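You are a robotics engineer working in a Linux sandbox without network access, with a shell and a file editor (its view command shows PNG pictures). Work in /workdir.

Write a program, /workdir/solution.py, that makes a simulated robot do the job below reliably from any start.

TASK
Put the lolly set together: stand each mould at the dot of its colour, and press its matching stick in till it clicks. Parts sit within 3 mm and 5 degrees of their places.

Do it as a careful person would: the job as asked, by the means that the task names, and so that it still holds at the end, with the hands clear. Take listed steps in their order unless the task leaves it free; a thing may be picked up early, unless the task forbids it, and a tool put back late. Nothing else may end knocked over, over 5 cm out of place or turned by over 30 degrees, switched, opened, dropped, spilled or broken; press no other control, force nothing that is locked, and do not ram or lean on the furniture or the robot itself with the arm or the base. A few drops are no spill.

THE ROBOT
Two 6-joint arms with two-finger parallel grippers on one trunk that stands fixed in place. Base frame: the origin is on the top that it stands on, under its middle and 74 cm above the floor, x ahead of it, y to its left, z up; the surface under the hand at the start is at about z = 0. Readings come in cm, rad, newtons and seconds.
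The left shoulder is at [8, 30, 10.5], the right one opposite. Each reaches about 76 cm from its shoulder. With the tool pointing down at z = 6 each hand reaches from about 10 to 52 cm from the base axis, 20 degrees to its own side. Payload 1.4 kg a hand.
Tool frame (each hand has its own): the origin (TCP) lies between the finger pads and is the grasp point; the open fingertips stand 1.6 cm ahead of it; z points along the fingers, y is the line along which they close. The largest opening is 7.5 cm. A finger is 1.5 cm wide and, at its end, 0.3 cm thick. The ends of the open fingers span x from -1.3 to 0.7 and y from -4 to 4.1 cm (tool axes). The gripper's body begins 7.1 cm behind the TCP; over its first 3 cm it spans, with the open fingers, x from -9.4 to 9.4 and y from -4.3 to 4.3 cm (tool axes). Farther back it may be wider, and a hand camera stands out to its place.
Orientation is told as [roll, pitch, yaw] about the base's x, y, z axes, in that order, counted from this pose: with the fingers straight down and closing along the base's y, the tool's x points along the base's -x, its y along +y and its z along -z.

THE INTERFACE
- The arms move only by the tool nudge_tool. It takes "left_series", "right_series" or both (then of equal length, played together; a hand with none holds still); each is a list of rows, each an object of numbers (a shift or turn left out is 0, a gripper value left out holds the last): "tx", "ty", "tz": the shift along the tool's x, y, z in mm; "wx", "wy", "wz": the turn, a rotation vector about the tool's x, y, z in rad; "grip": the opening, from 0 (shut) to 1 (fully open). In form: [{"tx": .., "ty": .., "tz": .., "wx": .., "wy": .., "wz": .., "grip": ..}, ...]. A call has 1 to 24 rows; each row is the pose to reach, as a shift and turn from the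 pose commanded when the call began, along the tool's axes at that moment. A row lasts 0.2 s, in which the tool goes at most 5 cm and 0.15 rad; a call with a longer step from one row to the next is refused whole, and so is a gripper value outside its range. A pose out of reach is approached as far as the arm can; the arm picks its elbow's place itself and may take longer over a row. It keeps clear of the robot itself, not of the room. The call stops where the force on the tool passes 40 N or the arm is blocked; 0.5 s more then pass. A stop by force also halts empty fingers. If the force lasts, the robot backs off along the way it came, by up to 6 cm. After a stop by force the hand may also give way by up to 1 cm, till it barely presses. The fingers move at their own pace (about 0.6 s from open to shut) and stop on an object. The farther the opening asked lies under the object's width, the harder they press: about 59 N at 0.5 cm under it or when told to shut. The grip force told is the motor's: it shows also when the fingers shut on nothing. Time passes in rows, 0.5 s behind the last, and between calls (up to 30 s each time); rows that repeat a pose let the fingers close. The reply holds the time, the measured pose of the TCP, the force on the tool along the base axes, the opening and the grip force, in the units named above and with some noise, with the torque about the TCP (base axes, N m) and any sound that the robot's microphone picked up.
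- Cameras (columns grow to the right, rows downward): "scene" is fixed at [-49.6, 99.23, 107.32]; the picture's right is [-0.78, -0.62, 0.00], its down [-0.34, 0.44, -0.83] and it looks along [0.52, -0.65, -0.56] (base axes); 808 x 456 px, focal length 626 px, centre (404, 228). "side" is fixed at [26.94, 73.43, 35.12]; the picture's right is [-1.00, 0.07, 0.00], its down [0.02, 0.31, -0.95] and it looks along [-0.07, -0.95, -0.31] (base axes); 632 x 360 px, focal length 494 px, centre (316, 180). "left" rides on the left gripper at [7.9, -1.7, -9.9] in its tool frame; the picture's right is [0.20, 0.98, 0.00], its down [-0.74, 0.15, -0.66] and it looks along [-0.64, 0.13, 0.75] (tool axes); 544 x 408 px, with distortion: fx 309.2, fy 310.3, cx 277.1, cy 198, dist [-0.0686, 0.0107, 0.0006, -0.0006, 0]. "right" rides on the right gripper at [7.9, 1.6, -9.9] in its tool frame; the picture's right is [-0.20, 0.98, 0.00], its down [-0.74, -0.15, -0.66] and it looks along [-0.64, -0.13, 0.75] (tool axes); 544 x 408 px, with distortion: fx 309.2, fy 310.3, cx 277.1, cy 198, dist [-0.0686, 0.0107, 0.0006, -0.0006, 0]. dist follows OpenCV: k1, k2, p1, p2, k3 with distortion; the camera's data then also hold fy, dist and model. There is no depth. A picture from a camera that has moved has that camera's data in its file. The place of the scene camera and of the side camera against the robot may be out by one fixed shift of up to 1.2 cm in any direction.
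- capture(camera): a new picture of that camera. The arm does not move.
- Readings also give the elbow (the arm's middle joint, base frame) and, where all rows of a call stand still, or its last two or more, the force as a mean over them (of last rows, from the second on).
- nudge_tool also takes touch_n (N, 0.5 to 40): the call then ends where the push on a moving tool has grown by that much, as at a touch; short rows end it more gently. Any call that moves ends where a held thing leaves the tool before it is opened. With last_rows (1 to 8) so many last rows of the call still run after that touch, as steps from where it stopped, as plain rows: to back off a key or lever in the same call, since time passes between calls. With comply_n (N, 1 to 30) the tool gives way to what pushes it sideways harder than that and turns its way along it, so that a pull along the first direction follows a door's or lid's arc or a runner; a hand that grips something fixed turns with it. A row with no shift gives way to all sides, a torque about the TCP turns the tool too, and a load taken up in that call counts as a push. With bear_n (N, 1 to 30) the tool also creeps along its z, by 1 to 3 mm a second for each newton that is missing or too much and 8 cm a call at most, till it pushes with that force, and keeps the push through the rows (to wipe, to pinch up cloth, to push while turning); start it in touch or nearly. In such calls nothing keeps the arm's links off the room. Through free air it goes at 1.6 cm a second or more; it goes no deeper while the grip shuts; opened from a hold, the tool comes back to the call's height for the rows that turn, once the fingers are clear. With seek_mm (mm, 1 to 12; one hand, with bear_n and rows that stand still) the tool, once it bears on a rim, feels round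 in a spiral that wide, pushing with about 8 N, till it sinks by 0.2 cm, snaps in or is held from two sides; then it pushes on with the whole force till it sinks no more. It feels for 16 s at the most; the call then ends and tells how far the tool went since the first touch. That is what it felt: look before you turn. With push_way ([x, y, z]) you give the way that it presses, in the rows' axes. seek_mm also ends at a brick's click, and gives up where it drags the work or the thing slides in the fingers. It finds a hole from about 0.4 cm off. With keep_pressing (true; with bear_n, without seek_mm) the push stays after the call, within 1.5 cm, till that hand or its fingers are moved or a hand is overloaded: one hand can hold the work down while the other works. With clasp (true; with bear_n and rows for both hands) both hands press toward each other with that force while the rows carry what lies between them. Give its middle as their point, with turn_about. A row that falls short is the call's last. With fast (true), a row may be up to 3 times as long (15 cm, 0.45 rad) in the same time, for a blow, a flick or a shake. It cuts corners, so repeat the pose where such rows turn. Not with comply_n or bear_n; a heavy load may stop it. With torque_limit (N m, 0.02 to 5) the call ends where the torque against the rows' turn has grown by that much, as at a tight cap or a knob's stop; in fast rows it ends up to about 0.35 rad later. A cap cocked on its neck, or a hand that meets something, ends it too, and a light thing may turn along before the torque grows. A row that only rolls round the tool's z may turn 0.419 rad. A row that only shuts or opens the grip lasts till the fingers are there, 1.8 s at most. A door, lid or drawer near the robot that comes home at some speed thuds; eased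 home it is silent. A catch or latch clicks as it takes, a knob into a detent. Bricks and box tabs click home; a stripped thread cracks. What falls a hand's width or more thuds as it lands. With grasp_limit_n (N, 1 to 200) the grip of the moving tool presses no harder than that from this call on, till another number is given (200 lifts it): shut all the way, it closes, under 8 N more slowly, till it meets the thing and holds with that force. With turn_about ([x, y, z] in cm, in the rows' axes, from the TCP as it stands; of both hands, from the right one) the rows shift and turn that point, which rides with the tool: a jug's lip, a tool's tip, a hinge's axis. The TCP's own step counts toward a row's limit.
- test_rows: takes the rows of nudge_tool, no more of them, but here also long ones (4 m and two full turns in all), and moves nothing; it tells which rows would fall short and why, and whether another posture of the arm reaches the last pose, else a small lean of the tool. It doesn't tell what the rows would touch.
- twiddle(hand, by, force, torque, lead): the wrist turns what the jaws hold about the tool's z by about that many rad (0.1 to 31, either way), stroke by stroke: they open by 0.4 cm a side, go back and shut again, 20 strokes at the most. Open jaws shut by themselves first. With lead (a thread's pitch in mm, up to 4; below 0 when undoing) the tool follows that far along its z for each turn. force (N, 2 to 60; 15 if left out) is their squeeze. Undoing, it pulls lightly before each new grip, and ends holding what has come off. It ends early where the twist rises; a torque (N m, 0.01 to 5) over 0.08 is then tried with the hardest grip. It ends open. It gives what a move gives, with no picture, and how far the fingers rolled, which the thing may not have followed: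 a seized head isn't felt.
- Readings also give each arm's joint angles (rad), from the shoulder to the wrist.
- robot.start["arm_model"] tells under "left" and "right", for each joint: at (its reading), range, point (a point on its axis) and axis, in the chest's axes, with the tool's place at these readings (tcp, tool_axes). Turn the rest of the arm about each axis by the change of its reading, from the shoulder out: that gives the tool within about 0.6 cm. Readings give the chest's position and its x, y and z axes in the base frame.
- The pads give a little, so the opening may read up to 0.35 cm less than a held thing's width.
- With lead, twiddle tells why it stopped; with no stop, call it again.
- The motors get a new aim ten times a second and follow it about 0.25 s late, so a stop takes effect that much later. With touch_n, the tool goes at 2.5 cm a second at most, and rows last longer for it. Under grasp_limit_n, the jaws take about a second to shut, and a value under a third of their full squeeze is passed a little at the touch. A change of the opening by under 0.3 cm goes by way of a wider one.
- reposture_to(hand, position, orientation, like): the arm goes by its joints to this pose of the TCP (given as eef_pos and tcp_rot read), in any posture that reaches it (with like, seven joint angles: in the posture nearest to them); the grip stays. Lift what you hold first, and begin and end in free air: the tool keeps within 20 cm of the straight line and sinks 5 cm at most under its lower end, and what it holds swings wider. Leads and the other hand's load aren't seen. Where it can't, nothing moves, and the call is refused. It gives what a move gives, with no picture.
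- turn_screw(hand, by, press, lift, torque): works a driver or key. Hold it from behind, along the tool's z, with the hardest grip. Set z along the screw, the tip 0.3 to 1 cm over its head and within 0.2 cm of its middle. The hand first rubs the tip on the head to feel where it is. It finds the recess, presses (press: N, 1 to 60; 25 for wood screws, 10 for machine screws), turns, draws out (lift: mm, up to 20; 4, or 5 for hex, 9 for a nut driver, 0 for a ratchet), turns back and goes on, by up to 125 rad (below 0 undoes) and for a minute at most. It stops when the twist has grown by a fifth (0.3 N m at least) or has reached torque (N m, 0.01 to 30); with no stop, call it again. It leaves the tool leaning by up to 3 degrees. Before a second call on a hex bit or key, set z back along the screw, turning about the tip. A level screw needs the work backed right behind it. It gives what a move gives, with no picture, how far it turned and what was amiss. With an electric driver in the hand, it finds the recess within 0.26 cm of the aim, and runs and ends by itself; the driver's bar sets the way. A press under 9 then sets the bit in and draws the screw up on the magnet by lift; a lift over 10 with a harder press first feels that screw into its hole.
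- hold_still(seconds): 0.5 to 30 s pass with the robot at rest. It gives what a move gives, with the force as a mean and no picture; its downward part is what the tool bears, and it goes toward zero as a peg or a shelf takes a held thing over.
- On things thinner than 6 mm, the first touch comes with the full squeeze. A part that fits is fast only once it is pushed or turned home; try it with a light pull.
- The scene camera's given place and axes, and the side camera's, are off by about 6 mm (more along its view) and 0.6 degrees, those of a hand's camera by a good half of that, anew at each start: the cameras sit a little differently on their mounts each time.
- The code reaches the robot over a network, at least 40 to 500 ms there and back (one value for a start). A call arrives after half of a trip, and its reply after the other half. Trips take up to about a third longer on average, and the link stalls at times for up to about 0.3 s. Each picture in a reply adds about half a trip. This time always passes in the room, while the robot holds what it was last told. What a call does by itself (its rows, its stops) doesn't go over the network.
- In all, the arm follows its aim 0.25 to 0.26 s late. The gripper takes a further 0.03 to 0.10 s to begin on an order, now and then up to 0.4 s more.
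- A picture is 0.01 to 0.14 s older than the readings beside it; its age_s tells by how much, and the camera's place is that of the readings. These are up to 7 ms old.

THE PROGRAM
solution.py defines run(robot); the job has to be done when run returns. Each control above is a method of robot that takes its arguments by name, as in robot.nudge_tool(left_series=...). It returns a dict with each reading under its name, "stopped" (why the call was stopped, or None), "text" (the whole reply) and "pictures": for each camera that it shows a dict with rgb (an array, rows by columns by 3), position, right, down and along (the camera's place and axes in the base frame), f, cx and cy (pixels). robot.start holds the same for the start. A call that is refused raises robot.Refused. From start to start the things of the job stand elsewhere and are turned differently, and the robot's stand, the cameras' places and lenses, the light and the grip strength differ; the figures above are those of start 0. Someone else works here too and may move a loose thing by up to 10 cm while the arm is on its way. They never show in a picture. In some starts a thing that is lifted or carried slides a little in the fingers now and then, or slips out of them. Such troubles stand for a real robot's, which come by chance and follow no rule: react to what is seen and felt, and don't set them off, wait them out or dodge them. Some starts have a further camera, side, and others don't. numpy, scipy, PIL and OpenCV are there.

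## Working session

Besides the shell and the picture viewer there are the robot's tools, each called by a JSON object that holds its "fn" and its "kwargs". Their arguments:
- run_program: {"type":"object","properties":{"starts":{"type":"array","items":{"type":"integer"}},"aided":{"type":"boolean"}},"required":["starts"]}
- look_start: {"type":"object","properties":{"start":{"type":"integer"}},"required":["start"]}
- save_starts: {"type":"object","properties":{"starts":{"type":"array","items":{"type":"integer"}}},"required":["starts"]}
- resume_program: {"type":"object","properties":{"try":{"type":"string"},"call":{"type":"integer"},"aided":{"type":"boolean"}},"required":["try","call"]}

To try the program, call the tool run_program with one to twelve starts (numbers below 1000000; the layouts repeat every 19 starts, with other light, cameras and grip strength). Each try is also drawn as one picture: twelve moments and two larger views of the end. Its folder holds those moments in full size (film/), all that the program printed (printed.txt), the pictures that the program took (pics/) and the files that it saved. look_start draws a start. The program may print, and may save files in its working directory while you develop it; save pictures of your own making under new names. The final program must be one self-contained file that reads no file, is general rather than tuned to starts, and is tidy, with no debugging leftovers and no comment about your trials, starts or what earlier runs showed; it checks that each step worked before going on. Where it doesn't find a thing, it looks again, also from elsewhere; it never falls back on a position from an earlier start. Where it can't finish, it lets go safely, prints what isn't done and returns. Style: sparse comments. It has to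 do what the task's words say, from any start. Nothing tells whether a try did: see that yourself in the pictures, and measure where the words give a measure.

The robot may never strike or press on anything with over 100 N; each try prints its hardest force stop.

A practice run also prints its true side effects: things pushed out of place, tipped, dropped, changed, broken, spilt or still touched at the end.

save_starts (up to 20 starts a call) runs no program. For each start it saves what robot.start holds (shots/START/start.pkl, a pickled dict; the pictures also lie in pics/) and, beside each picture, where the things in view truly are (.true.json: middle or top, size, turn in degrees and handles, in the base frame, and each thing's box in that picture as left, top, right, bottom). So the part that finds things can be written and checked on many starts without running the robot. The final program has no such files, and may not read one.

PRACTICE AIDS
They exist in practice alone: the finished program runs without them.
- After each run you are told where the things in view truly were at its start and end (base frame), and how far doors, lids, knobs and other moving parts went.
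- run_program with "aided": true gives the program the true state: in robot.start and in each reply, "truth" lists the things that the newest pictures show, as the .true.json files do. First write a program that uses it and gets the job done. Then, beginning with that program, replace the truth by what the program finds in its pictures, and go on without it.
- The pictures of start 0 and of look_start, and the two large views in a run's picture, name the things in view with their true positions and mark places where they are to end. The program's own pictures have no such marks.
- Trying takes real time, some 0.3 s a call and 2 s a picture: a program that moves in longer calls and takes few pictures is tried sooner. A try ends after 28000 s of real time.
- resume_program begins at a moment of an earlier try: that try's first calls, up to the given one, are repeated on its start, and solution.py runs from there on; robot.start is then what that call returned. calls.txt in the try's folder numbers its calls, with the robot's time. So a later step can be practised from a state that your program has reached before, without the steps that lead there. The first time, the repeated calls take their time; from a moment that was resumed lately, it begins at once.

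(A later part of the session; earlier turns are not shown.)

View /workdir/runs/002_start1/pics/000_scene.png

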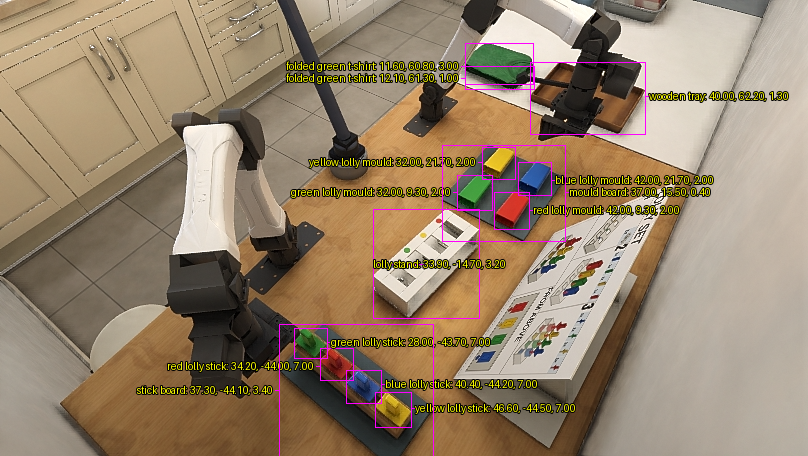

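```bash
cd /workdir; python3 -c "
import cv2,numpy as np
a=cv2.imread('shots/4/pics/000_scene.png')[60:400,200:620]
cv2.imwrite('v/a.png',cv2.resize(a,None,fx=3.5,fy=3.5,interpolation=cv2.INTER_CUBIC))
"; ls -R runs
```

```text
runs:
002_start1

runs/002_start1:
pics

runs/002_start1/pics:
000_left.json
000_left.png
000_right.json
000_right.png
000_scene.json
000_scene.png
000_side.json
000_side.png
```

View /workdir/v/a.png

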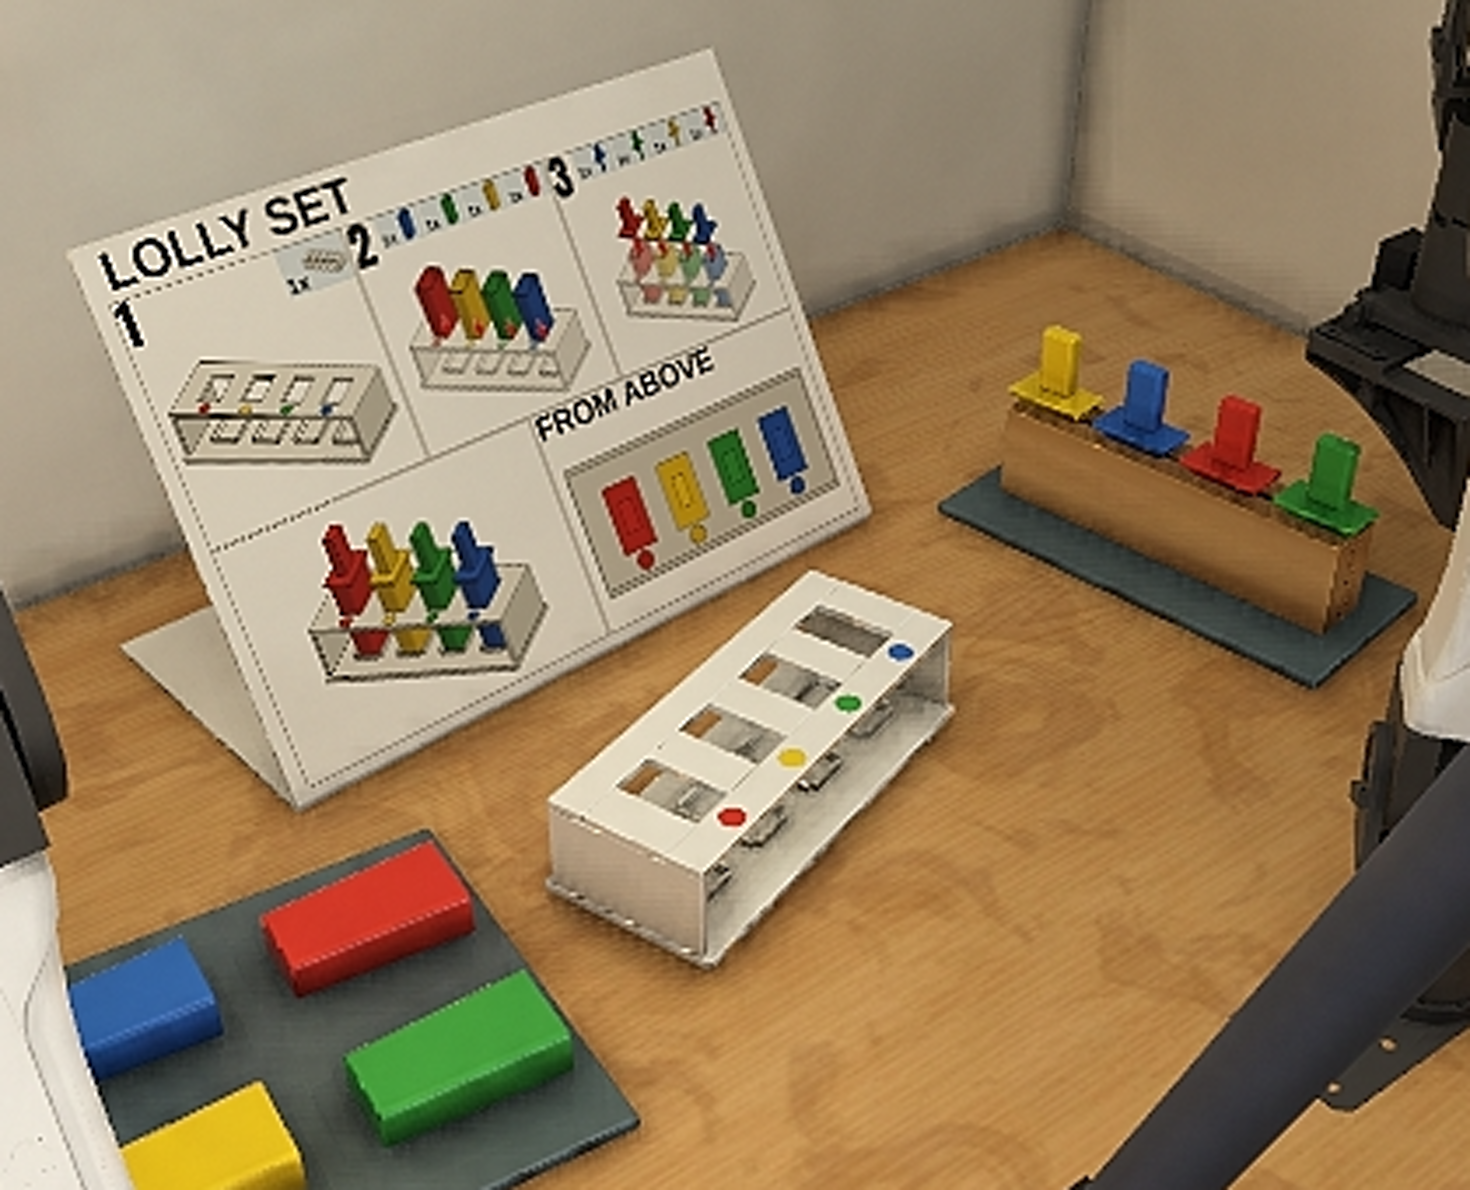

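```bash
mkdir -p /workdir/dev; cd /workdir; cat > dev/base.py <<'EOF'
import time, pickle
import numpy as np, cv2
from scipy.spatial.transform import Rotation as Rot
np.set_printoptions(precision=3, suppress=True, linewidth=160)
DOWN = np.diag([-1.0, 1.0, -1.0])
def rv(v): return Rot.from_rotvec(np.asarray(v, float)).as_matrix()
def logm(R): return Rot.from_matrix(R).as_rotvec()
def pose(R=None, p=(0,0,0)):
    T = np.eye(4)
    if R is not None: T[:3,:3] = R
    T[:3,3] = p
    return T
inv = np.linalg.inv
def rx(d): return rv([np.radians(d),0,0])
def ry(d): return rv([0,np.radians(d),0])
def rz(d): return rv([0,0,np.radians(d)])
def tool(p, yaw=0, pitch=0, roll=0):
    return pose(rz(yaw) @ ry(pitch) @ rx(roll) @ DOWN, p)
def read_pose(r, h):
    return pose(Rot.from_euler('xyz', r[h+'_tcp_rot']).as_matrix() @ DOWN, r[h+'_eef_pos'])
def cam_pose(p):
    R = np.array([p['right'], p['down'], p['along']], float).T
    u,_,vt = np.linalg.svd(R)
    return pose(u@vt, p['position'])
class Chain:
    def __init__(s, start, h):
        m = start['arm_model'][h]
        c = np.array(start['chest position'], float)
        s.idx = [0,1,3,4,5,6]
        s.at = np.array(m['at'])[s.idx]
        s.rng = np.array(m['range'])[s.idx]
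        s.pt = np.array(m['point'])[s.idx] + c
        s.ax = np.array(m['axis'], float)[s.idx]
        s.ax /= np.linalg.norm(s.ax, axis=1)[:,None]
        u,_,vt = np.linalg.svd(np.array(m['tool_axes']).T)
        s.T0 = pose(u@vt, np.array(m['tcp'])+c)
    def fk(s, q, full=False):
        T = np.eye(4); P=[]; A=[]
        for i in range(6):
            P.append(T[:3,:3]@s.pt[i]+T[:3,3]); A.append(T[:3,:3]@s.ax[i])
            R = rv(s.ax[i]*(q[i]-s.at[i]))
            T = T @ pose(R, s.pt[i]-R@s.pt[i])
        T = T @ s.T0
        if not full: return T
        P=np.array(P); A=np.array(A)
        J = np.vstack([np.cross(A, T[:3,3]-P).T, A.T])
        return T, J, P
    def ik(s, T, q0, n=60):
        q = np.array(q0, float); W = np.array([1,1,1,20,20,20.])
        for _ in range(n):
            F,J,_ = s.fk(q, True)
            e = np.r_[T[:3,3]-F[:3,3], logm(T[:3,:3]@F[:3,:3].T)]*W
            if np.linalg.norm(e) < 1e-3: break
            J = J*W[:,None]
            d = np.linalg.solve(J.T@J+0.5*np.eye(6), J.T@e)
            d *= min(1, 0.4/np.abs(d).max())
            q = np.clip(q+d, s.rng[:,0], s.rng[:,1])
        return q, np.linalg.norm(e)
def interp(A, B, t):
    return pose(A[:3,:3] @ rv(t*logm(A[:3,:3].T@B[:3,:3])), (1-t)*A[:3,3]+t*B[:3,3])
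class Bot:
    def __init__(s, robot):
        s.r = robot; s.last = robot.start
        s.cmd = {h: read_pose(s.last, h) for h in ('left','right')}
        s.log = []
    def T(s, h): return read_pose(s.last, h)
    def q(s, h): return np.array(s.last[h+'_joint angles'])[[0,1,3,4,5,6]]
    def rows(s, h, poses, grip=None):
        out=[]
        for P in poses:
            D = inv(s.cmd[h]) @ P
            t = D[:3,3]*10; w = logm(D[:3,:3])
            r = dict(tx=t[0],ty=t[1],tz=t[2],wx=w[0],wy=w[1],wz=w[2])
            if grip is not None: r['grip']=grip
            out.append({k: float(v) for k,v in r.items()})
        return out
    def move(s, h, T, step=3.0, turn=0.12, grip=None, hold=1, **kw):
        A = s.cmd[h]
        n = int(max(1, np.ceil(np.linalg.norm(T[:3,3]-A[:3,3])/step), np.ceil(np.linalg.norm(logm(A[:3,:3].T@T[:3,:3]))/turn)))
        P = [interp(A,T,(i+1)/n) for i in range(n)] + [T]*hold
        while P:
            c, P = P[:24], P[24:]
            s.last = s.r.nudge_tool(**{h+'_series': s.rows(h,c,grip)}, **kw)
            s.cmd[h] = c[-1]
            s.keep('move', h)
            if s.last['stopped']:
                print('STOPPED', s.last['stopped']); s.cmd[h] = s.T(h); break
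        return s.last
    def keep(s, tag, h=None):
        d = dict(s.last); d['tag']=tag; d['h']=h; d['cmd']={k:v.copy() for k,v in s.cmd.items()}
        s.log.append(d)
    def err(s, h):
        T=s.T(h); C=s.cmd[h]
        return np.r_[T[:3,3]-C[:3,3], np.degrees(logm(T[:3,:3]@C[:3,:3].T))]
    def cap(s, c, tag='cap'):
        s.last = s.r.capture(camera=c); s.keep(tag, c)
        return s.last['pictures'][c]
    def save(s):
        pickle.dump(s.log, open('log.pkl','wb'))
EOF
cat > dev/e1.py <<'EOF'
def run(robot):
    import os
    print(os.getcwd(), os.listdir('.'))
    b = Bot(robot)
    def go(h,T,**k):
        r=b.move(h,T,**k); print(h, T[:3,3], 'err', b.err(h), 'F', r[h+'_wrist_force'], 't', r['time'], list(r['pictures']))
    go('right', tool([22,-48,24],0))
    print(b.last['text'])
    go('right', tool([33,-16,16],0,15)); b.cap('right')
    print(b.last['text'])
    go('right', tool([31,-16,13],0,35)); b.cap('right')
    go('right', tool([32,-20,14],60,30)); b.cap('right')
    go('right', tool([28,-14,10],0,0)); b.cap('right')
    go('right', tool([30,-25,22],0,0))
    go('right', tool([35,-44,20],0,25)); b.cap('right')
    go('right', tool([35,-42,17],-80,10)); b.cap('right')
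    go('right', tool([30,-25,25],0,0))
    go('left', tool([35,20,20],-45,0))
    go('left', tool([33,15,12],-90,30)); b.cap('left')
    go('left', tool([33,9,8],-90,40)); b.cap('left')
    go('left', tool([33,10,28],-90,0)); b.cap('left')
    go('right', tool([30,-14,30],90,-45)); b.cap('right')
    go('left', tool([33,10,28],0,0)); b.cap('right'); b.cap('scene')
    b.save()
EOF
cat dev/base.py dev/e1.py > solution.py
python3 - <<'EOF'
import sys; sys.path.insert(0,'/workdir/dev')
from base import *
st=pickle.load(open('/workdir/shots/4/start.pkl','rb'))
for h,Ts in dict(right=[tool([22,-48,24],0),tool([33,-16,16],0,15),tool([31,-16,13],0,35),tool([32,-20,14],60,30),tool([28,-14,10],0,0),tool([30,-25,22]),tool([35,-44,20],0,25),tool([35,-42,17],-80,10),tool([30,-25,25]),tool([30,-14,30],90,-45)],
  left=[tool([35,20,20],-45,0),tool([33,15,12],-90,30),tool([33,9,8],-90,40),tool([33,10,28],-90,0),tool([33,10,28],0,0)]).items():
    c=Chain(st,h); q=c.at
    print(c.fk(q)-read_pose(st,h))
    for T in Ts:
        q,e=c.ik(T,q); print(h,T[:3,3],T[:3,2],q,round(e,2))
EOF
```

```text
[[-0.    -0.     0.     0.   ]
 [-0.    -0.    -0.001  0.   ]
 [-0.    -0.001  0.     0.01 ]
 [ 0.     0.     0.     0.   ]]
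right [ 22. -48.  24.] [ 0.  0. -1.] [-0.723  0.12   1.174  1.536  1.571 -0.723] 9.77
right [ 33. -16.  16.] [-0.259  0.    -0.966] [0.375 0.543 1.034 1.536 1.476 0.363] 8.56
right [ 31. -16.  13.] [-0.574  0.    -0.819] [0.351 1.007 0.229 1.536 1.371 0.294] 26.97
right [ 32. -20.  14.] [-0.25  -0.433 -0.866] [ 0.569  0.592  1.158  1.536  1.803 -0.422] 10.12
right [ 28. -14.  10.] [ 0.  0. -1.] [0.544 0.143 1.772 1.226 1.571 0.544] 0.0
right [ 30. -25.  22.] [ 0.  0. -1.] [0.174 0.137 1.275 1.536 1.571 0.174] 6.12
right [ 35. -44.  20.] [-0.423  0.    -0.906] [-0.335  0.898  0.035  1.536  1.715 -0.312] 23.86
right [ 35. -42.  17.] [-0.03   0.171 -0.985] [-0.564  0.388  1.217  1.536  1.442  0.825] 3.68
right [ 30. -25.  25.] [ 0.  0. -1.] [0.174 0.246 0.914 1.536 1.571 0.174] 14.02
right [ 30. -14.  30.] [ 0.     0.707 -0.707] [ 0.297  0.034  1.123  1.536  0.828 -1.162] 4.91
[[ 0.    -0.001 -0.001  0.   ]
 [-0.001 -0.    -0.     0.02 ]
 [ 0.001 -0.     0.     0.03 ]
 [ 0.     0.     0.     0.   ]]
left [35. 20. 20.] [ 0.  0. -1.] [ 0.388  0.354  1.089  1.536  1.571 -0.398] 5.11
left [33. 15. 12.] [-0.     0.5   -0.866] [ 0.788  0.558  1.322  1.536  1.931 -0.711] 3.41
left [33.  9.  8.] [-0.     0.643 -0.766] [ 0.915  0.979  0.818  1.536  1.974 -0.533] 11.76
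left [33. 10. 28.] [ 0.  0. -1.] [ 0.737  0.667  0.035  1.536  1.573 -0.838] 18.94
left [33. 10. 28.] [ 0.  0. -1.] [0.566 0.681 0.035 1.536 1.569 0.569] 18.73
```

```bash
cd /workdir; python3 - <<'EOF'
import sys; sys.path.insert(0,'/workdir/dev')
from base import *
st=pickle.load(open('/workdir/shots/4/start.pkl','rb'))
c=Chain(st,'right')
print('min outward lean (deg) by radius from the base joint (cols) and z (rows)')
rs=[15,20,25,30,35,40,45,50,55,60,65]
print('   ',rs)
for z in [2,6,10,14,16,18,20,22,24,26,30,35]:
    row=[]
    for r in rs:
        q=np.array([0,.4,1.3,1.2,1.57,0]); best=None
        for lean in range(90,-50,-2):
            q2,e=c.ik(tool([6+r,-30,z],0,-lean),q,25)
            if e<0.05: best=lean; q=q2
            elif best is not None: break
        row.append(best)
    print(z,row)
EOF
```

```text
min outward lean (deg) by radius from the base joint (cols) and z (rows)
    [15, 20, 25, 30, 35, 40, 45, 50, 55, 60, 65]
2 [-48, -46, -36, -28, -20, -12, -2, 8, 20, 32, 42]
6 [-46, -36, -28, -22, -14, -6, 2, 12, 24, 34, 46]
10 [-30, -24, -20, -14, -8, 0, 6, 16, 28, 38, 48]
14 [-12, -12, -10, -6, 0, 6, 12, 22, 32, 42, 52]
16 [-4, -6, -4, -2, 4, 8, 16, 24, 34, 44, 54]
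18 [4, 2, 2, 4, 8, 12, 18, 28, 36, 46, 58]
20 [12, 8, 6, 8, 10, 16, 22, 30, 40, 50, 60]
22 [18, 12, 12, 12, 14, 20, 26, 34, 42, 52, 62]
24 [24, 18, 16, 16, 18, 22, 28, 36, 46, 54, 64]
26 [30, 24, 20, 20, 22, 26, 32, 40, 48, 58, 68]
30 [38, 32, 30, 30, 30, 34, 40, 48, 56, 64, 74]
35 [50, 44, 40, 40, 42, 44, 50, 56, 64, 72, 82]
```

```bash
cd /workdir; cat >> dev/base.py <<'EOF'
BASE = {'left': np.array([6,30.]), 'right': np.array([6,-30.])}
def leaned(chain, h, T, q=None):
    d = T[:2,3]-BASE[h]; az = np.arctan2(d[1], d[0])
    ax = np.array([np.sin(az), -np.cos(az), 0])
    for l in range(0, 70, 2):
        T2 = pose(rv(ax*np.radians(l))@T[:3,:3], T[:3,3])
        q,e = chain.ik(T2, chain.at)
        if e < 0.02 and q[3] < 1.5: return T2
    raise Exception('unreachable')
EOF
cat > dev/e1.py <<'EOF'
def run(robot):
    import os
    print(os.getcwd(), os.listdir('.'))
    b = Bot(robot)
    ch = {h: Chain(robot.start,h) for h in BASE}
    def go(h,T,**k):
        T=leaned(ch[h],h,T)
        r=b.move(h,T,**k); print(h, T[:3,3], T[:3,2], 'err', b.err(h), 'F', r[h+'_wrist_force'], 't', r['time'], list(r['pictures']))
    go('right', tool([20,-48,20],0))
    print(b.last['text'])
    go('right', tool([22,-25,18],0))
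    go('right', tool([31,-15,14],0,10)); b.cap('right')
    print(b.last['text'])
    go('right', tool([34,-13,11],10,20)); b.cap('right')
    go('right', tool([34,-16,13],100,10)); b.cap('right')
    go('right', tool([34,-16,13],0,10))
    go('right', tool([34,-14,13],-70,10)); b.cap('right')
    go('right', tool([28,-14,10],0,0)); b.cap('right')
    go('right', tool([22,-14,6],20,0)); b.cap('right')
    go('right', tool([24,-25,19],0,0))
    go('right', tool([30,-45,17],0,0)); b.cap('right')
    go('right', tool([35,-43,16],-80,0)); b.cap('right')
    go('right', tool([35,-33,12],-80,0)); b.cap('right')
    go('right', tool([25,-28,18],0,0))
    go('left', tool([35,20,14],-45,0))
    go('left', tool([33,15,12],-90,10)); b.cap('left')
    go('left', tool([33,9,8],-90,30)); b.cap('left')
    go('left', tool([33,12,20],-90,0)); b.cap('left')
    go('right', tool([28,-12,20],90,-45)); b.cap('right')
    go('left', tool([33,12,20],0,0)); b.cap('right'); b.cap('scene')
    b.save()
EOF
cat dev/base.py dev/e1.py > solution.py
```

```text
(no output)
```

{"fn": "run_program", "kwargs": {"starts": [4], "aided": true}}

```text
start 4: the program ran to its end; ended at 52 s after 35 calls; force stops 0; side effects: none; picture: runs/003_start4/film.png
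truly, at the start (base frame, cm): lolly stand middle [34.3, -13.0, 3.2], turned -72.0 degrees; red lolly mould middle [37.2, 8.4, 2.0], turned -96.0 degrees; yellow lolly mould middle [28.6, 21.8, 2.0], turned -96.0 degrees; green lolly mould middle [27.2, 9.5, 2.0], turned -96.0 degrees; blue lolly mould middle [38.5, 20.8, 2.0], turned -96.0 degrees; red lolly stick middle [33.7, -47.4, 7.0], turned -81.0 degrees; yellow lolly stick middle [46.0, -45.6, 7.0], turned -81.0 degrees; green lolly stick middle [27.6, -48.4, 7.0], turned -81.0 degrees; blue lolly stick middle [39.9, -46.5, 7.0], turned -81.0 degrees; mould board middle [32.9, 15.1, 0.4], turned -96.0 degrees; stick board middle [36.8, -47.0, 3.4], turned -81.0 degrees; wooden tray middle [40.0, 62.2, 1.3], turned -90.0 degrees; folded green t-shirt middle [11.6, 60.8, 3.0], turned -89.0 degrees; folded green t-shirt middle [12.1, 61.3, 1.0], turned -91.0 degrees
truly, at the end (base frame, cm): lolly stand middle [34.3, -13.0, 3.2], turned -72.0 degrees; red lolly mould middle [37.2, 8.4, 2.0], turned -96.0 degrees; yellow lolly mould middle [28.6, 21.8, 2.0], turned -96.0 degrees; green lolly mould middle [27.2, 9.5, 2.0], turned -96.0 degrees; blue lolly mould middle [38.5, 20.8, 2.0], turned -96.0 degrees; red lolly stick middle [33.7, -47.4, 7.0], turned -81.0 degrees; yellow lolly stick middle [46.0, -45.6, 7.0], turned -81.0 degrees; green lolly stick middle [27.6, -48.4, 7.0], turned -81.0 degrees; blue lolly stick middle [39.9, -46.5, 7.0], turned -81.0 degrees; mould board middle [32.9, 15.1, 0.4], turned -96.0 degrees; lolly set leaflet middle [59.2, -13.7, 13.3], turned -86.0 degrees; stick board middle [36.8, -47.0, 3.4], turned -81.0 degrees
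484, 1.588, -0.768]
right_elbow: [4.89, -28.97, 36.76]
right joints allow a turn about the tool's z of: [3.142, -1.222]
chest position: [-0.0, 0.01, 10.52]
chest axes: [[1.0, 0.0, 0.0], [0.0, 1.0, 0.0], [0.0, 0.0, 1.0]]
right [ 22. -25.  18.] [ 0.1    0.031 -0.995] err [-0.13  -0.06   0.14   0.094 -0.176 -0.244] F [-1.6, -1.8, 0.5] t 3.9 []
right [ 31. -15.  14.] [-0.114  0.036 -0.993] err [ 0.1   -0.47   0.02  -0.062 -0.663 -0.062] F [-2.3, -0.9, -1.3] t 5.8 []
taken
right [ 34. -13.  11.] [-0.164  0.046 -0.985] err [-0.01  -0.34   0.03  -0.178 -0.388 -0.57 ] F [-2.2, -1.1, -1.1] t 7.2 []
right [ 34. -16.  13.] [ 0.03  -0.171 -0.985] err [-0.03   0.03  -0.29  -0.218  0.764 -0.503] F [2.2, 1.6, 0.8] t 11.0 []
right [ 34. -16.  13.] [-0.112  0.031 -0.993] err [-0.05   0.02  -0.24  -0.481  0.454  0.372] F [0.4, 1.0, -0.9] t 15.0 []
right [ 34. -14.  13.] [-0.059  0.163 -0.985] err [ 0.06   0.03  -0.27  -0.326  0.301  0.283] F [3.1, 0.7, 0.4] t 18.0 []
right [ 28. -14.  10.] [ 0.  0. -1.] err [-0.1   -0.03  -0.15  -0.112  0.516 -0.63 ] F [2.2, 1.7, 2.2] t 21.1 []
right [ 22. -14.   6.] [ 0.  0. -1.] err [ 0.     0.07  -0.09  -0.058  0.162 -0.462] F [1.6, 1.4, 1.0] t 22.6 []
right [ 24. -25.  19.] [ 0.134  0.037 -0.99 ] err [ 0.1   -0.08  -0.31  -0.544  0.546 -0.041] F [-0.5, 1.4, -1.5] t 24.9 []
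right [ 30. -45.  17.] [ 0.03  -0.018 -0.999] err [-0.02   0.19   0.01   0.086 -0.31  -0.127] F [-2.0, 0.6, -1.5] t 27.1 []
right [ 35. -43.  16.] [ 0.  0. -1.] err [ 0.     0.13   0.17  -0.261 -0.164  0.588] F [-0.6, 1.0, -0.3] t 30.4 []
right [ 35. -33.  12.] [ 0.  0. -1.] err [-0.02  -0.14  -0.1    0.212  0.445  0.188] F [3.1, -1.1, 1.1] t 32.2 []
right [ 25. -28.  18.] [ 0.069  0.007 -0.998] err [ 0.15   0.06  -0.14  -0.132  0.082 -0.281] F [1.3, 0.2, 0.0] t 35.6 []
left [35. 20. 14.] [ 0.  0. -1.] err [ 0.28  -0.27  -0.13  -0.162  0.162  0.309] F [1.8, -0.5, 1.3] t 37.8 []
left [33. 15. 12.] [-0.     0.174 -0.985] err [-0.01  -0.03   0.25  -0.488 -0.172  0.475] F [0.9, 1.2, 1.0] t 40.0 []
left [33.  9.  8.] [ 0.097  0.424 -0.9  ] err [-0.15   0.06   0.03  -0.622  0.144  0.065] F [-2.2, 2.8, 0.1] t 41.6 []
left [33. 12. 20.] [ 0.144 -0.096 -0.985] err [ 0.05   0.02  -0.4    0.831  0.262  0.196] F [-0.4, -0.7, -1.4] t 43.6 []
right [ 28. -12.  20.] [ 0.     0.707 -0.707] err [-0.22  -0.17  -0.29  -0.477  0.573 -0.34 ] F [-1.7, 0.5, -1.7] t 47.5 []
left [33. 12. 20.] [ 0.144 -0.096 -0.985] err [ 0.16  -0.02  -0.25   0.48   0.517 -0.223] F [1.7, -0.4, 0.8] t 51.4 []
```

```bash
cd /workdir; ls runs/003_start4 runs/003_start4/pics; head -c 1500 runs/003_start4/printed.txt; head -5 runs/003_start4/calls.txt | cut -c1-300; cat > dev/mont.py <<'EOF'
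import sys,cv2,numpy as np
out,cols,scale=sys.argv[1],int(sys.argv[2]),float(sys.argv[3])
ims=[]
for f in sys.argv[4:]:
    a=cv2.imread(f); a=cv2.resize(a,None,fx=scale,fy=scale,interpolation=cv2.INTER_CUBIC if scale>1 else cv2.INTER_AREA)
    cv2.putText(a,f.split('/')[-1],(4,14),0,.5,(0,0,0),3);cv2.putText(a,f.split('/')[-1],(4,14),0,.5,(255,255,255),1)
    ims.append(a)
h=max(a.shape[0] for a in ims); w=max(a.shape[1] for a in ims)
rows=(len(ims)+cols-1)//cols
M=np.zeros((rows*h,cols*w,3),np.uint8)
for i,a in enumerate(ims): M[i//cols*h:i//cols*h+a.shape[0], i%cols*w:i%cols*w+a.shape[1]]=a
cv2.imwrite(out,M)
EOF
python3 dev/mont.py v/a.png 3 1 $(ls runs/003_start4/pics/*_{right,left}.png | grep -v /000_ | sort)
```

```text
runs/003_start4:
calls.txt
film
film.png
log.pkl
pics
printed.txt
solution.py

runs/003_start4/pics:
000_left.json
000_left.png
000_right.json
000_right.png
000_scene.json
000_scene.png
000_side.json
000_side.png
005_right.json
005_right.png
007_right.json
007_right.png
010_right.json
010_right.png
014_right.json
014_right.png
016_right.json
016_right.png
018_right.json
018_right.png
022_right.json
022_right.png
025_right.json
025_right.png
027_right.json
027_right.png
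032_left.json
032_left.png
035_left.json
035_left.png
037_left.json
037_left.png
040_right.json
040_right.png
042_right.json
042_right.png
043_scene.json
043_scene.png
/workdir/runs/003_start4 ['.link', 'solution.py', 'printed.txt', 'pics']
right [ 20. -48.  20.] [ 0.085 -0.11  -0.99 ] err [ 0.04  -0.18  -0.46   0.426  0.205 -0.006] F [-0.6, -1.0, -0.7] t 1.5 []
time: 1.5
left_eef_pos: [39.81, 29.57, 11.76]
left_tcp_rot: [-0.007, 0.01, 0.0]
left_wrist_force: [-0.4, -0.2, 0.6]
left_torque: [-0.02, 0.01, 0.02]
left_gripper_width: 7.52
left_finger_force: 0.0
left_joint angles: [0.007, 0.442, 0.0, 1.314, 1.396, 1.564, 0.007]
left_elbow: [19.31, 29.96, 34.33]
right_eef_pos: [20.04, -48.18, 19.54]
right_tcp_rot: [-0.103, -0.082, 0.004]
right_wrist_force: [-0.6, -1.0, -0.7]
right_torque: [0.01, -0.05, 0.0]
right_gripper_width: 7.52
right_finger_force: 0.1
right_joint angles: [-0.768, -0.133, 0.0, 1.66, 1.484, 1.588, -0.768]
right_elbow: [4.89, -28.97, 36.76]
right joints allow a turn about the tool's z of: [3.142, -1.222]
chest position: [-0.0, 0.01, 10.52]
chest axes: [[1.0, 0.0, 0.0], [0.0, 1.0, 0.0], [0.0, 0.0, 1.0]]
right [ 22. -25.  18.] [ 0.1    0.031 -0.995] err [-0.13  -0.06   0.14   0.094 -0.176 -0.244] F [-1.6, -1.8, 0.5] t 3.9 []
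right [ 31. -15.  14.] [-0.114  0.036 -0.993] err [ 0.1   -0.47   0.02  -0.062 -0.663 -0.062] F [-2.3, -0.9, -1.3] t 5.8 []
taken
right [ 34. -13.  11.] [-0.164  0.046 -0.985] err [-0.01  -0.34   0.03  -0.178 -0.388 -0.57 ] F [-2.2, -1.1, -1.1] t 7.2 []
right [ 34. -16.  13.] [ 0.03  -0.171 -0.985] err [-0.03   0.03  -0.29  -0.218  0.764 -0.503] F [2.2, 1.6, 0.8] t 11.0 []
right [ 34. -16.  13.] [-0.112  0.031 1 1.5 s nudge_tool
2 3.9 s nudge_tool
3 5.8 s nudge_tool
4 5.8 s capture
5 7.2 s nudge_tool
```

View /workdir/v/a.png

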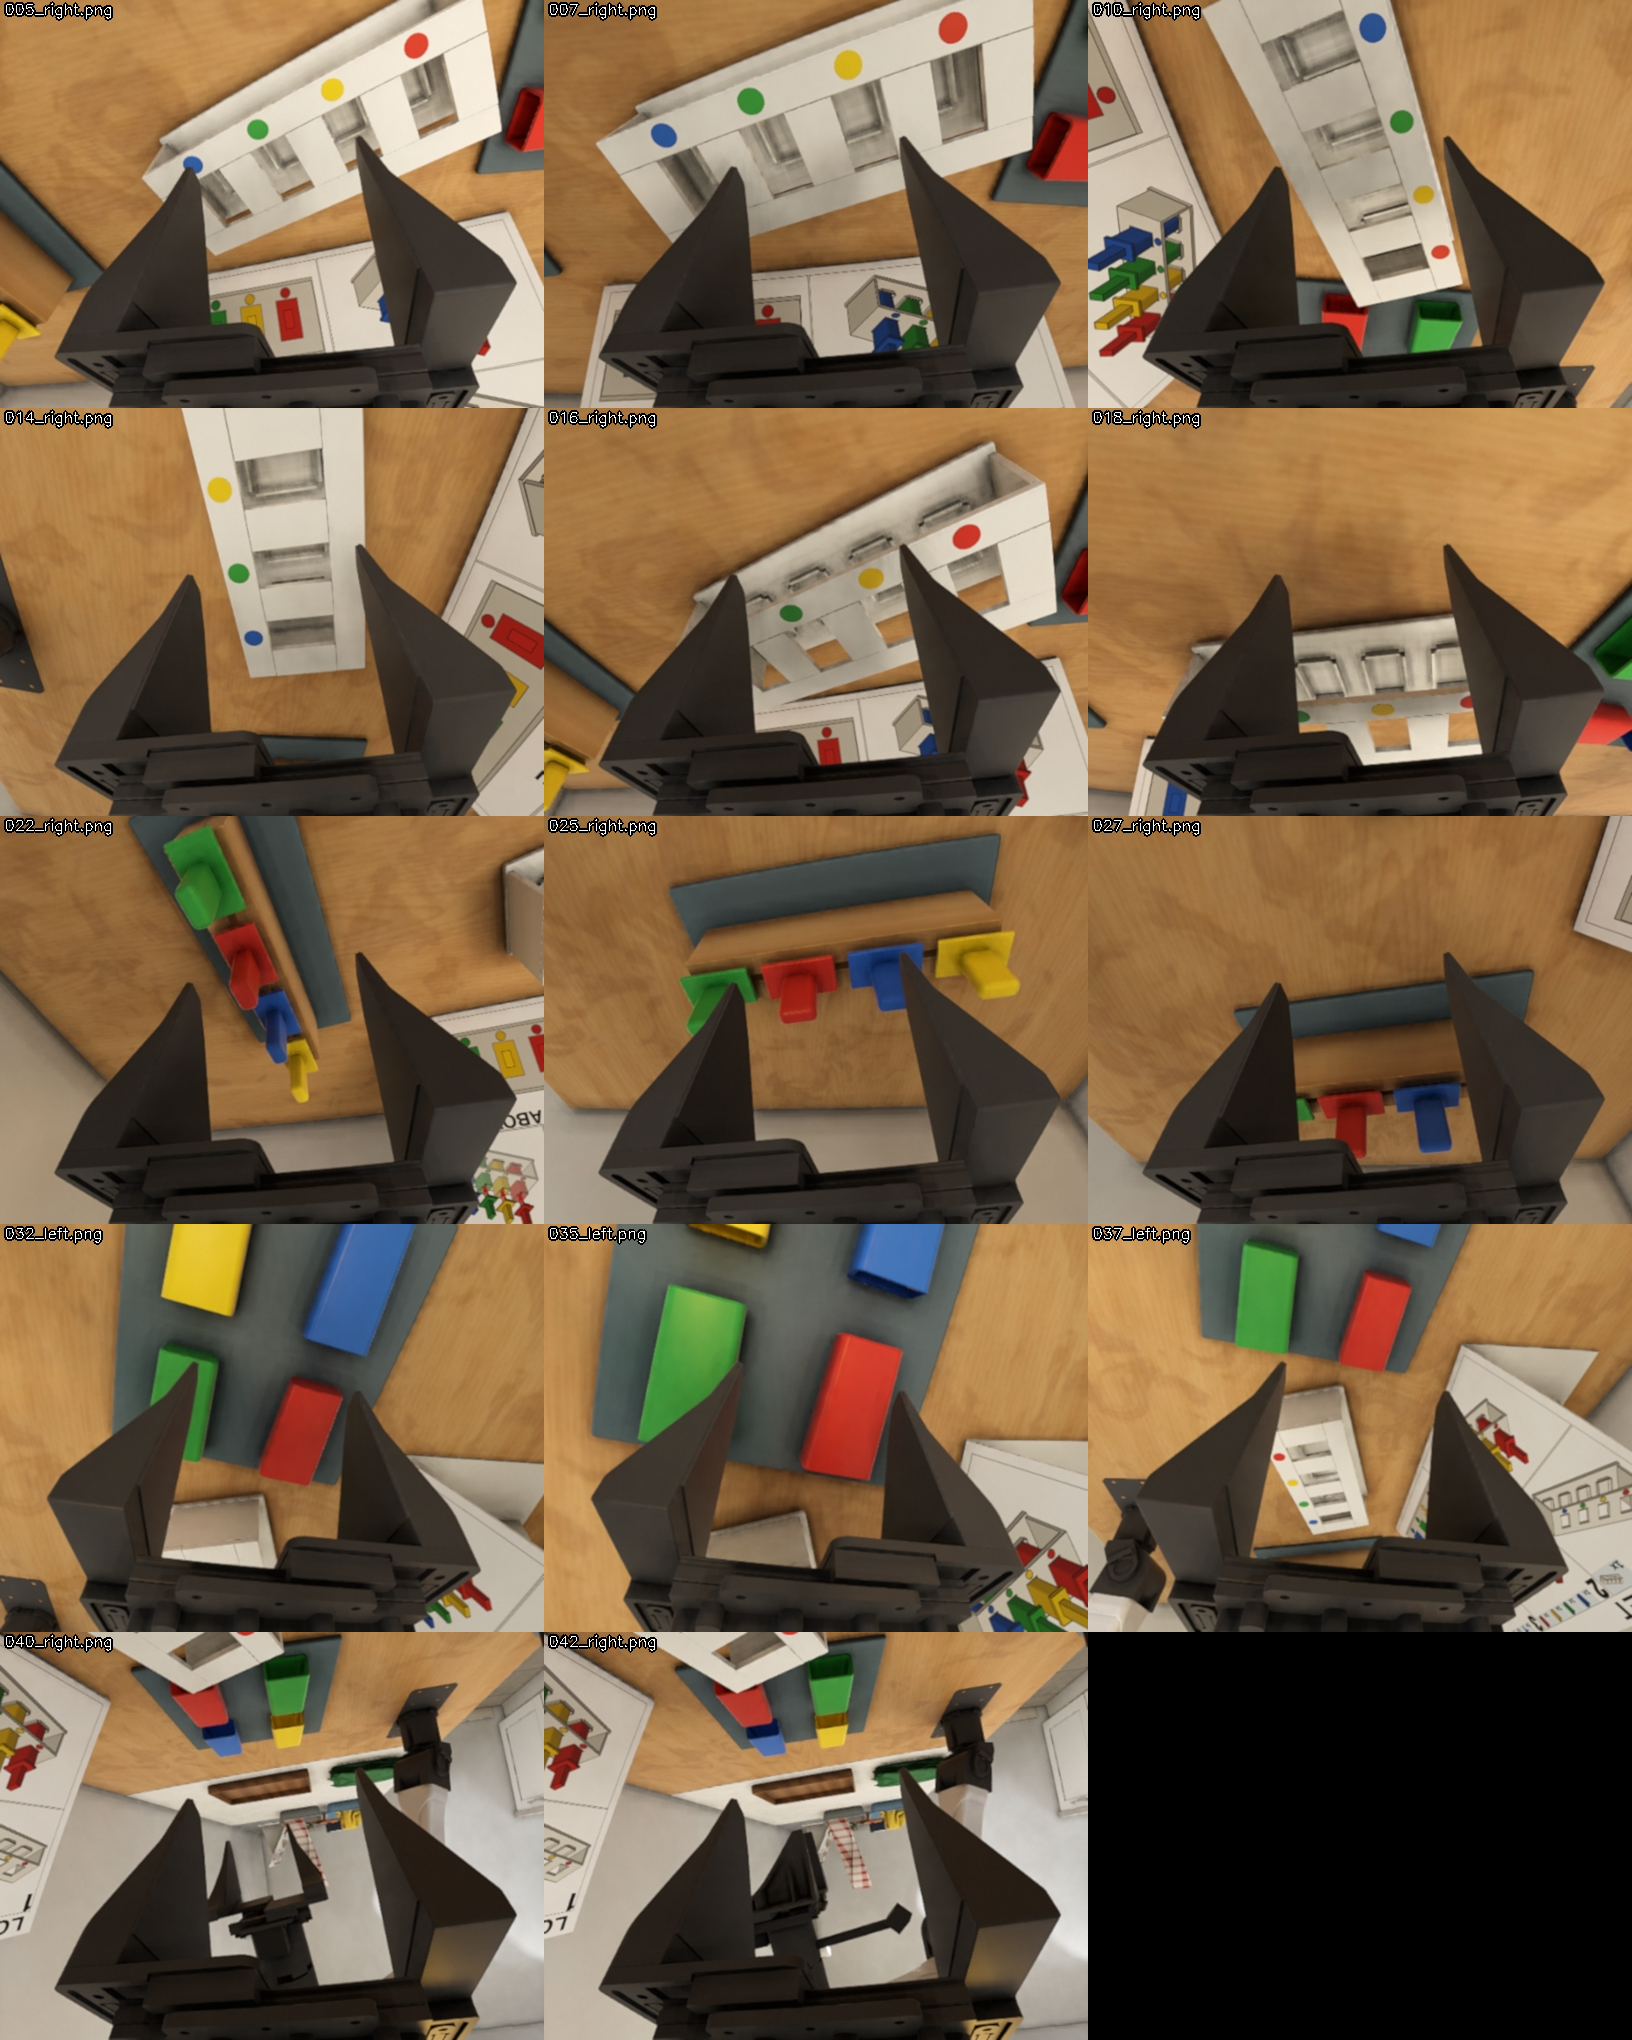

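```bash
cd /workdir; python3 -c "
import cv2,numpy as np
d='runs/003_start4/pics/'
g=lambda a:(255*(a/255.)**0.55).astype(np.uint8)
a=[cv2.resize(g(cv2.imread(d+f))[170:350,190:400],None,fx=3.5,fy=3.5,interpolation=cv2.INTER_CUBIC) for f in ['040_right.png','042_right.png']]
b=[cv2.resize(g(cv2.imread(f))[y:y+180,x:x+210],None,fx=3.5,fy=3.5,interpolation=cv2.INTER_CUBIC) for f,x,y in [('shots/0/pics/000_side.png',0,150),('shots/11/pics/000_scene.png',130,170)]]
cv2.imwrite('v/a.png',np.vstack([np.hstack(a),np.hstack(b)]))
"
```

```text
(no output)
```

View /workdir/v/a.png

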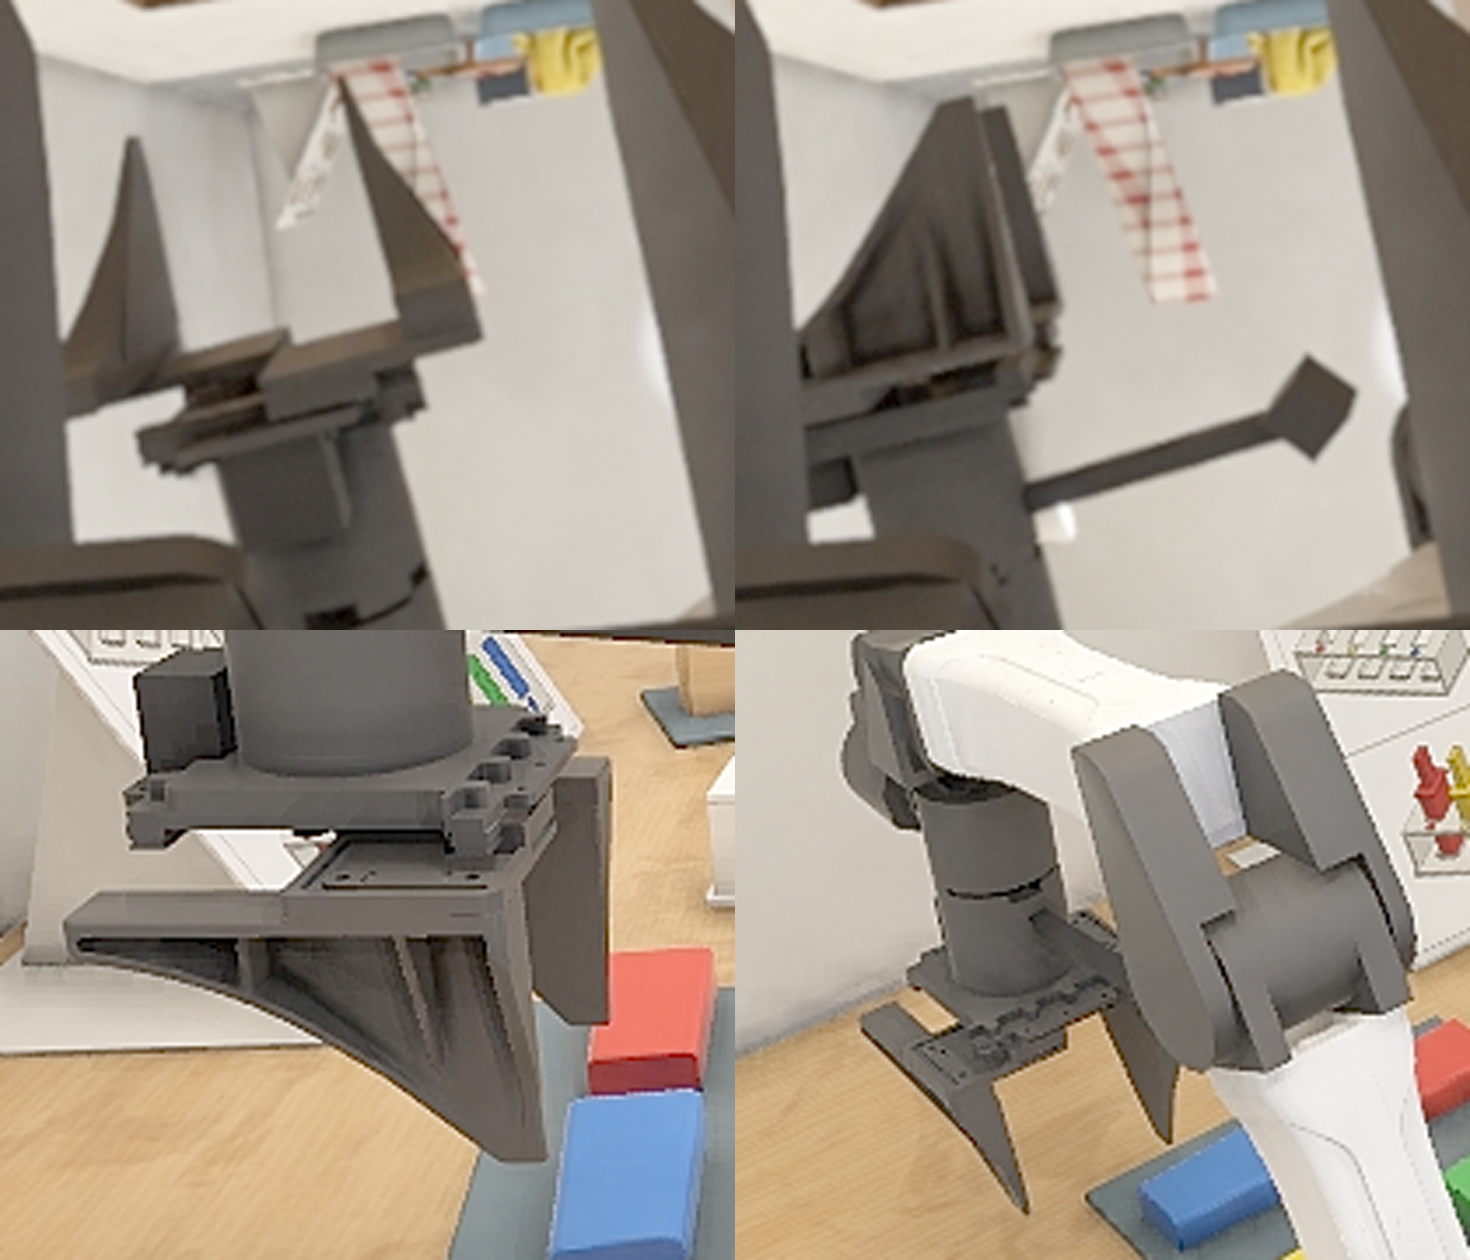

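View /workdir/runs/003_start4/film.png

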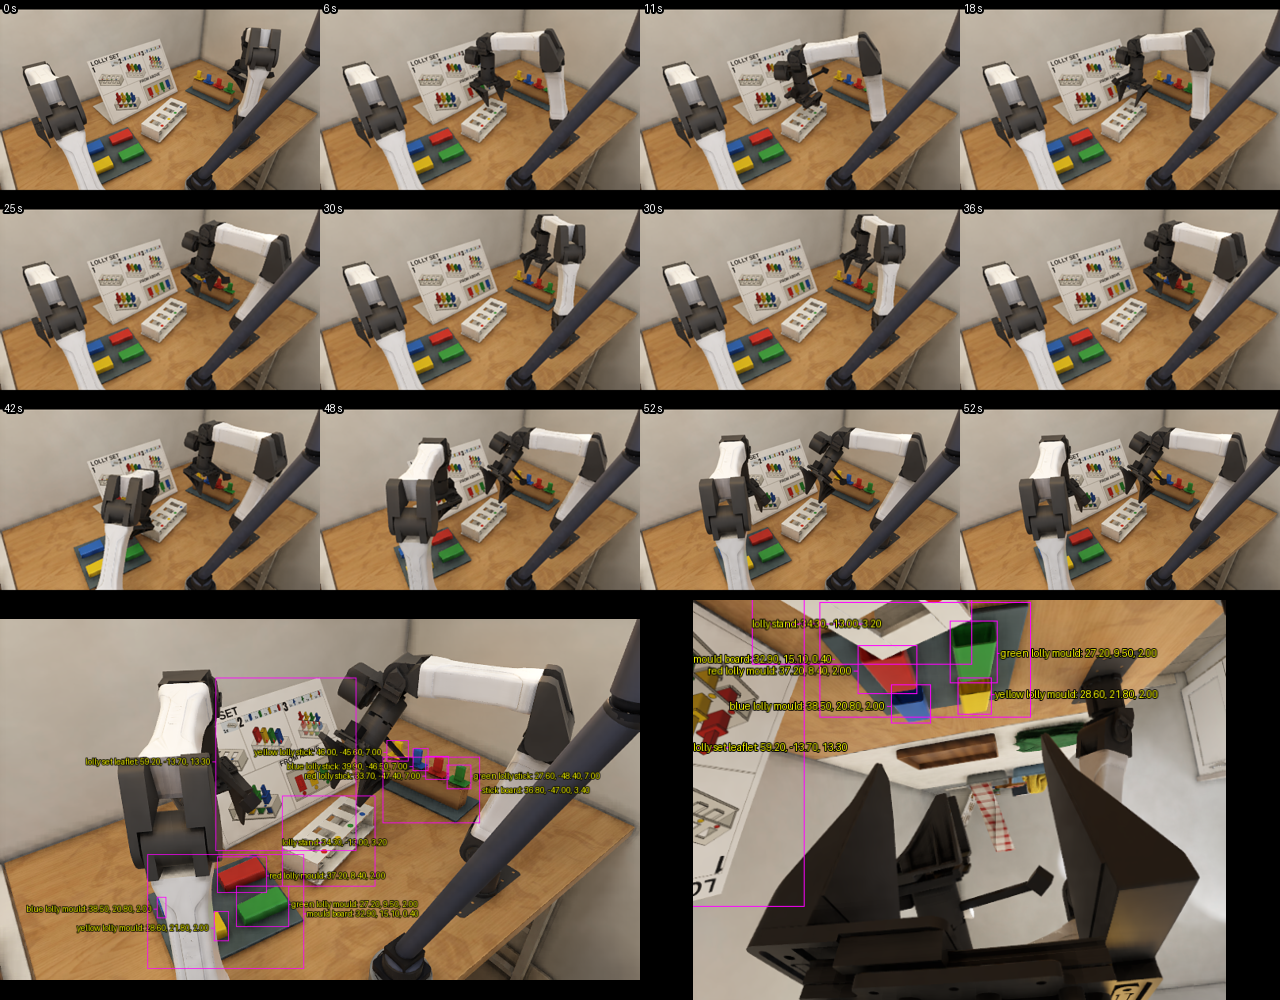

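```bash
cd /workdir; python3 -c "
import cv2,numpy as np
d='runs/003_start4/pics/'
def c(f,x,y,w=240,h=180,s=3.2): return cv2.resize(cv2.imread(d+f)[y:y+h,x:x+w],None,fx=s,fy=s,interpolation=cv2.INTER_CUBIC)
cv2.imwrite('v/a.png',np.vstack([np.hstack([c('007_right.png',270,0),c('014_right.png',160,0)]),np.hstack([c('016_right.png',290,20),c('018_right.png',170,190)]),np.hstack([c('010_right.png',180,200),c('025_right.png',250,50)])]))
"
```

```text
(no output)
```

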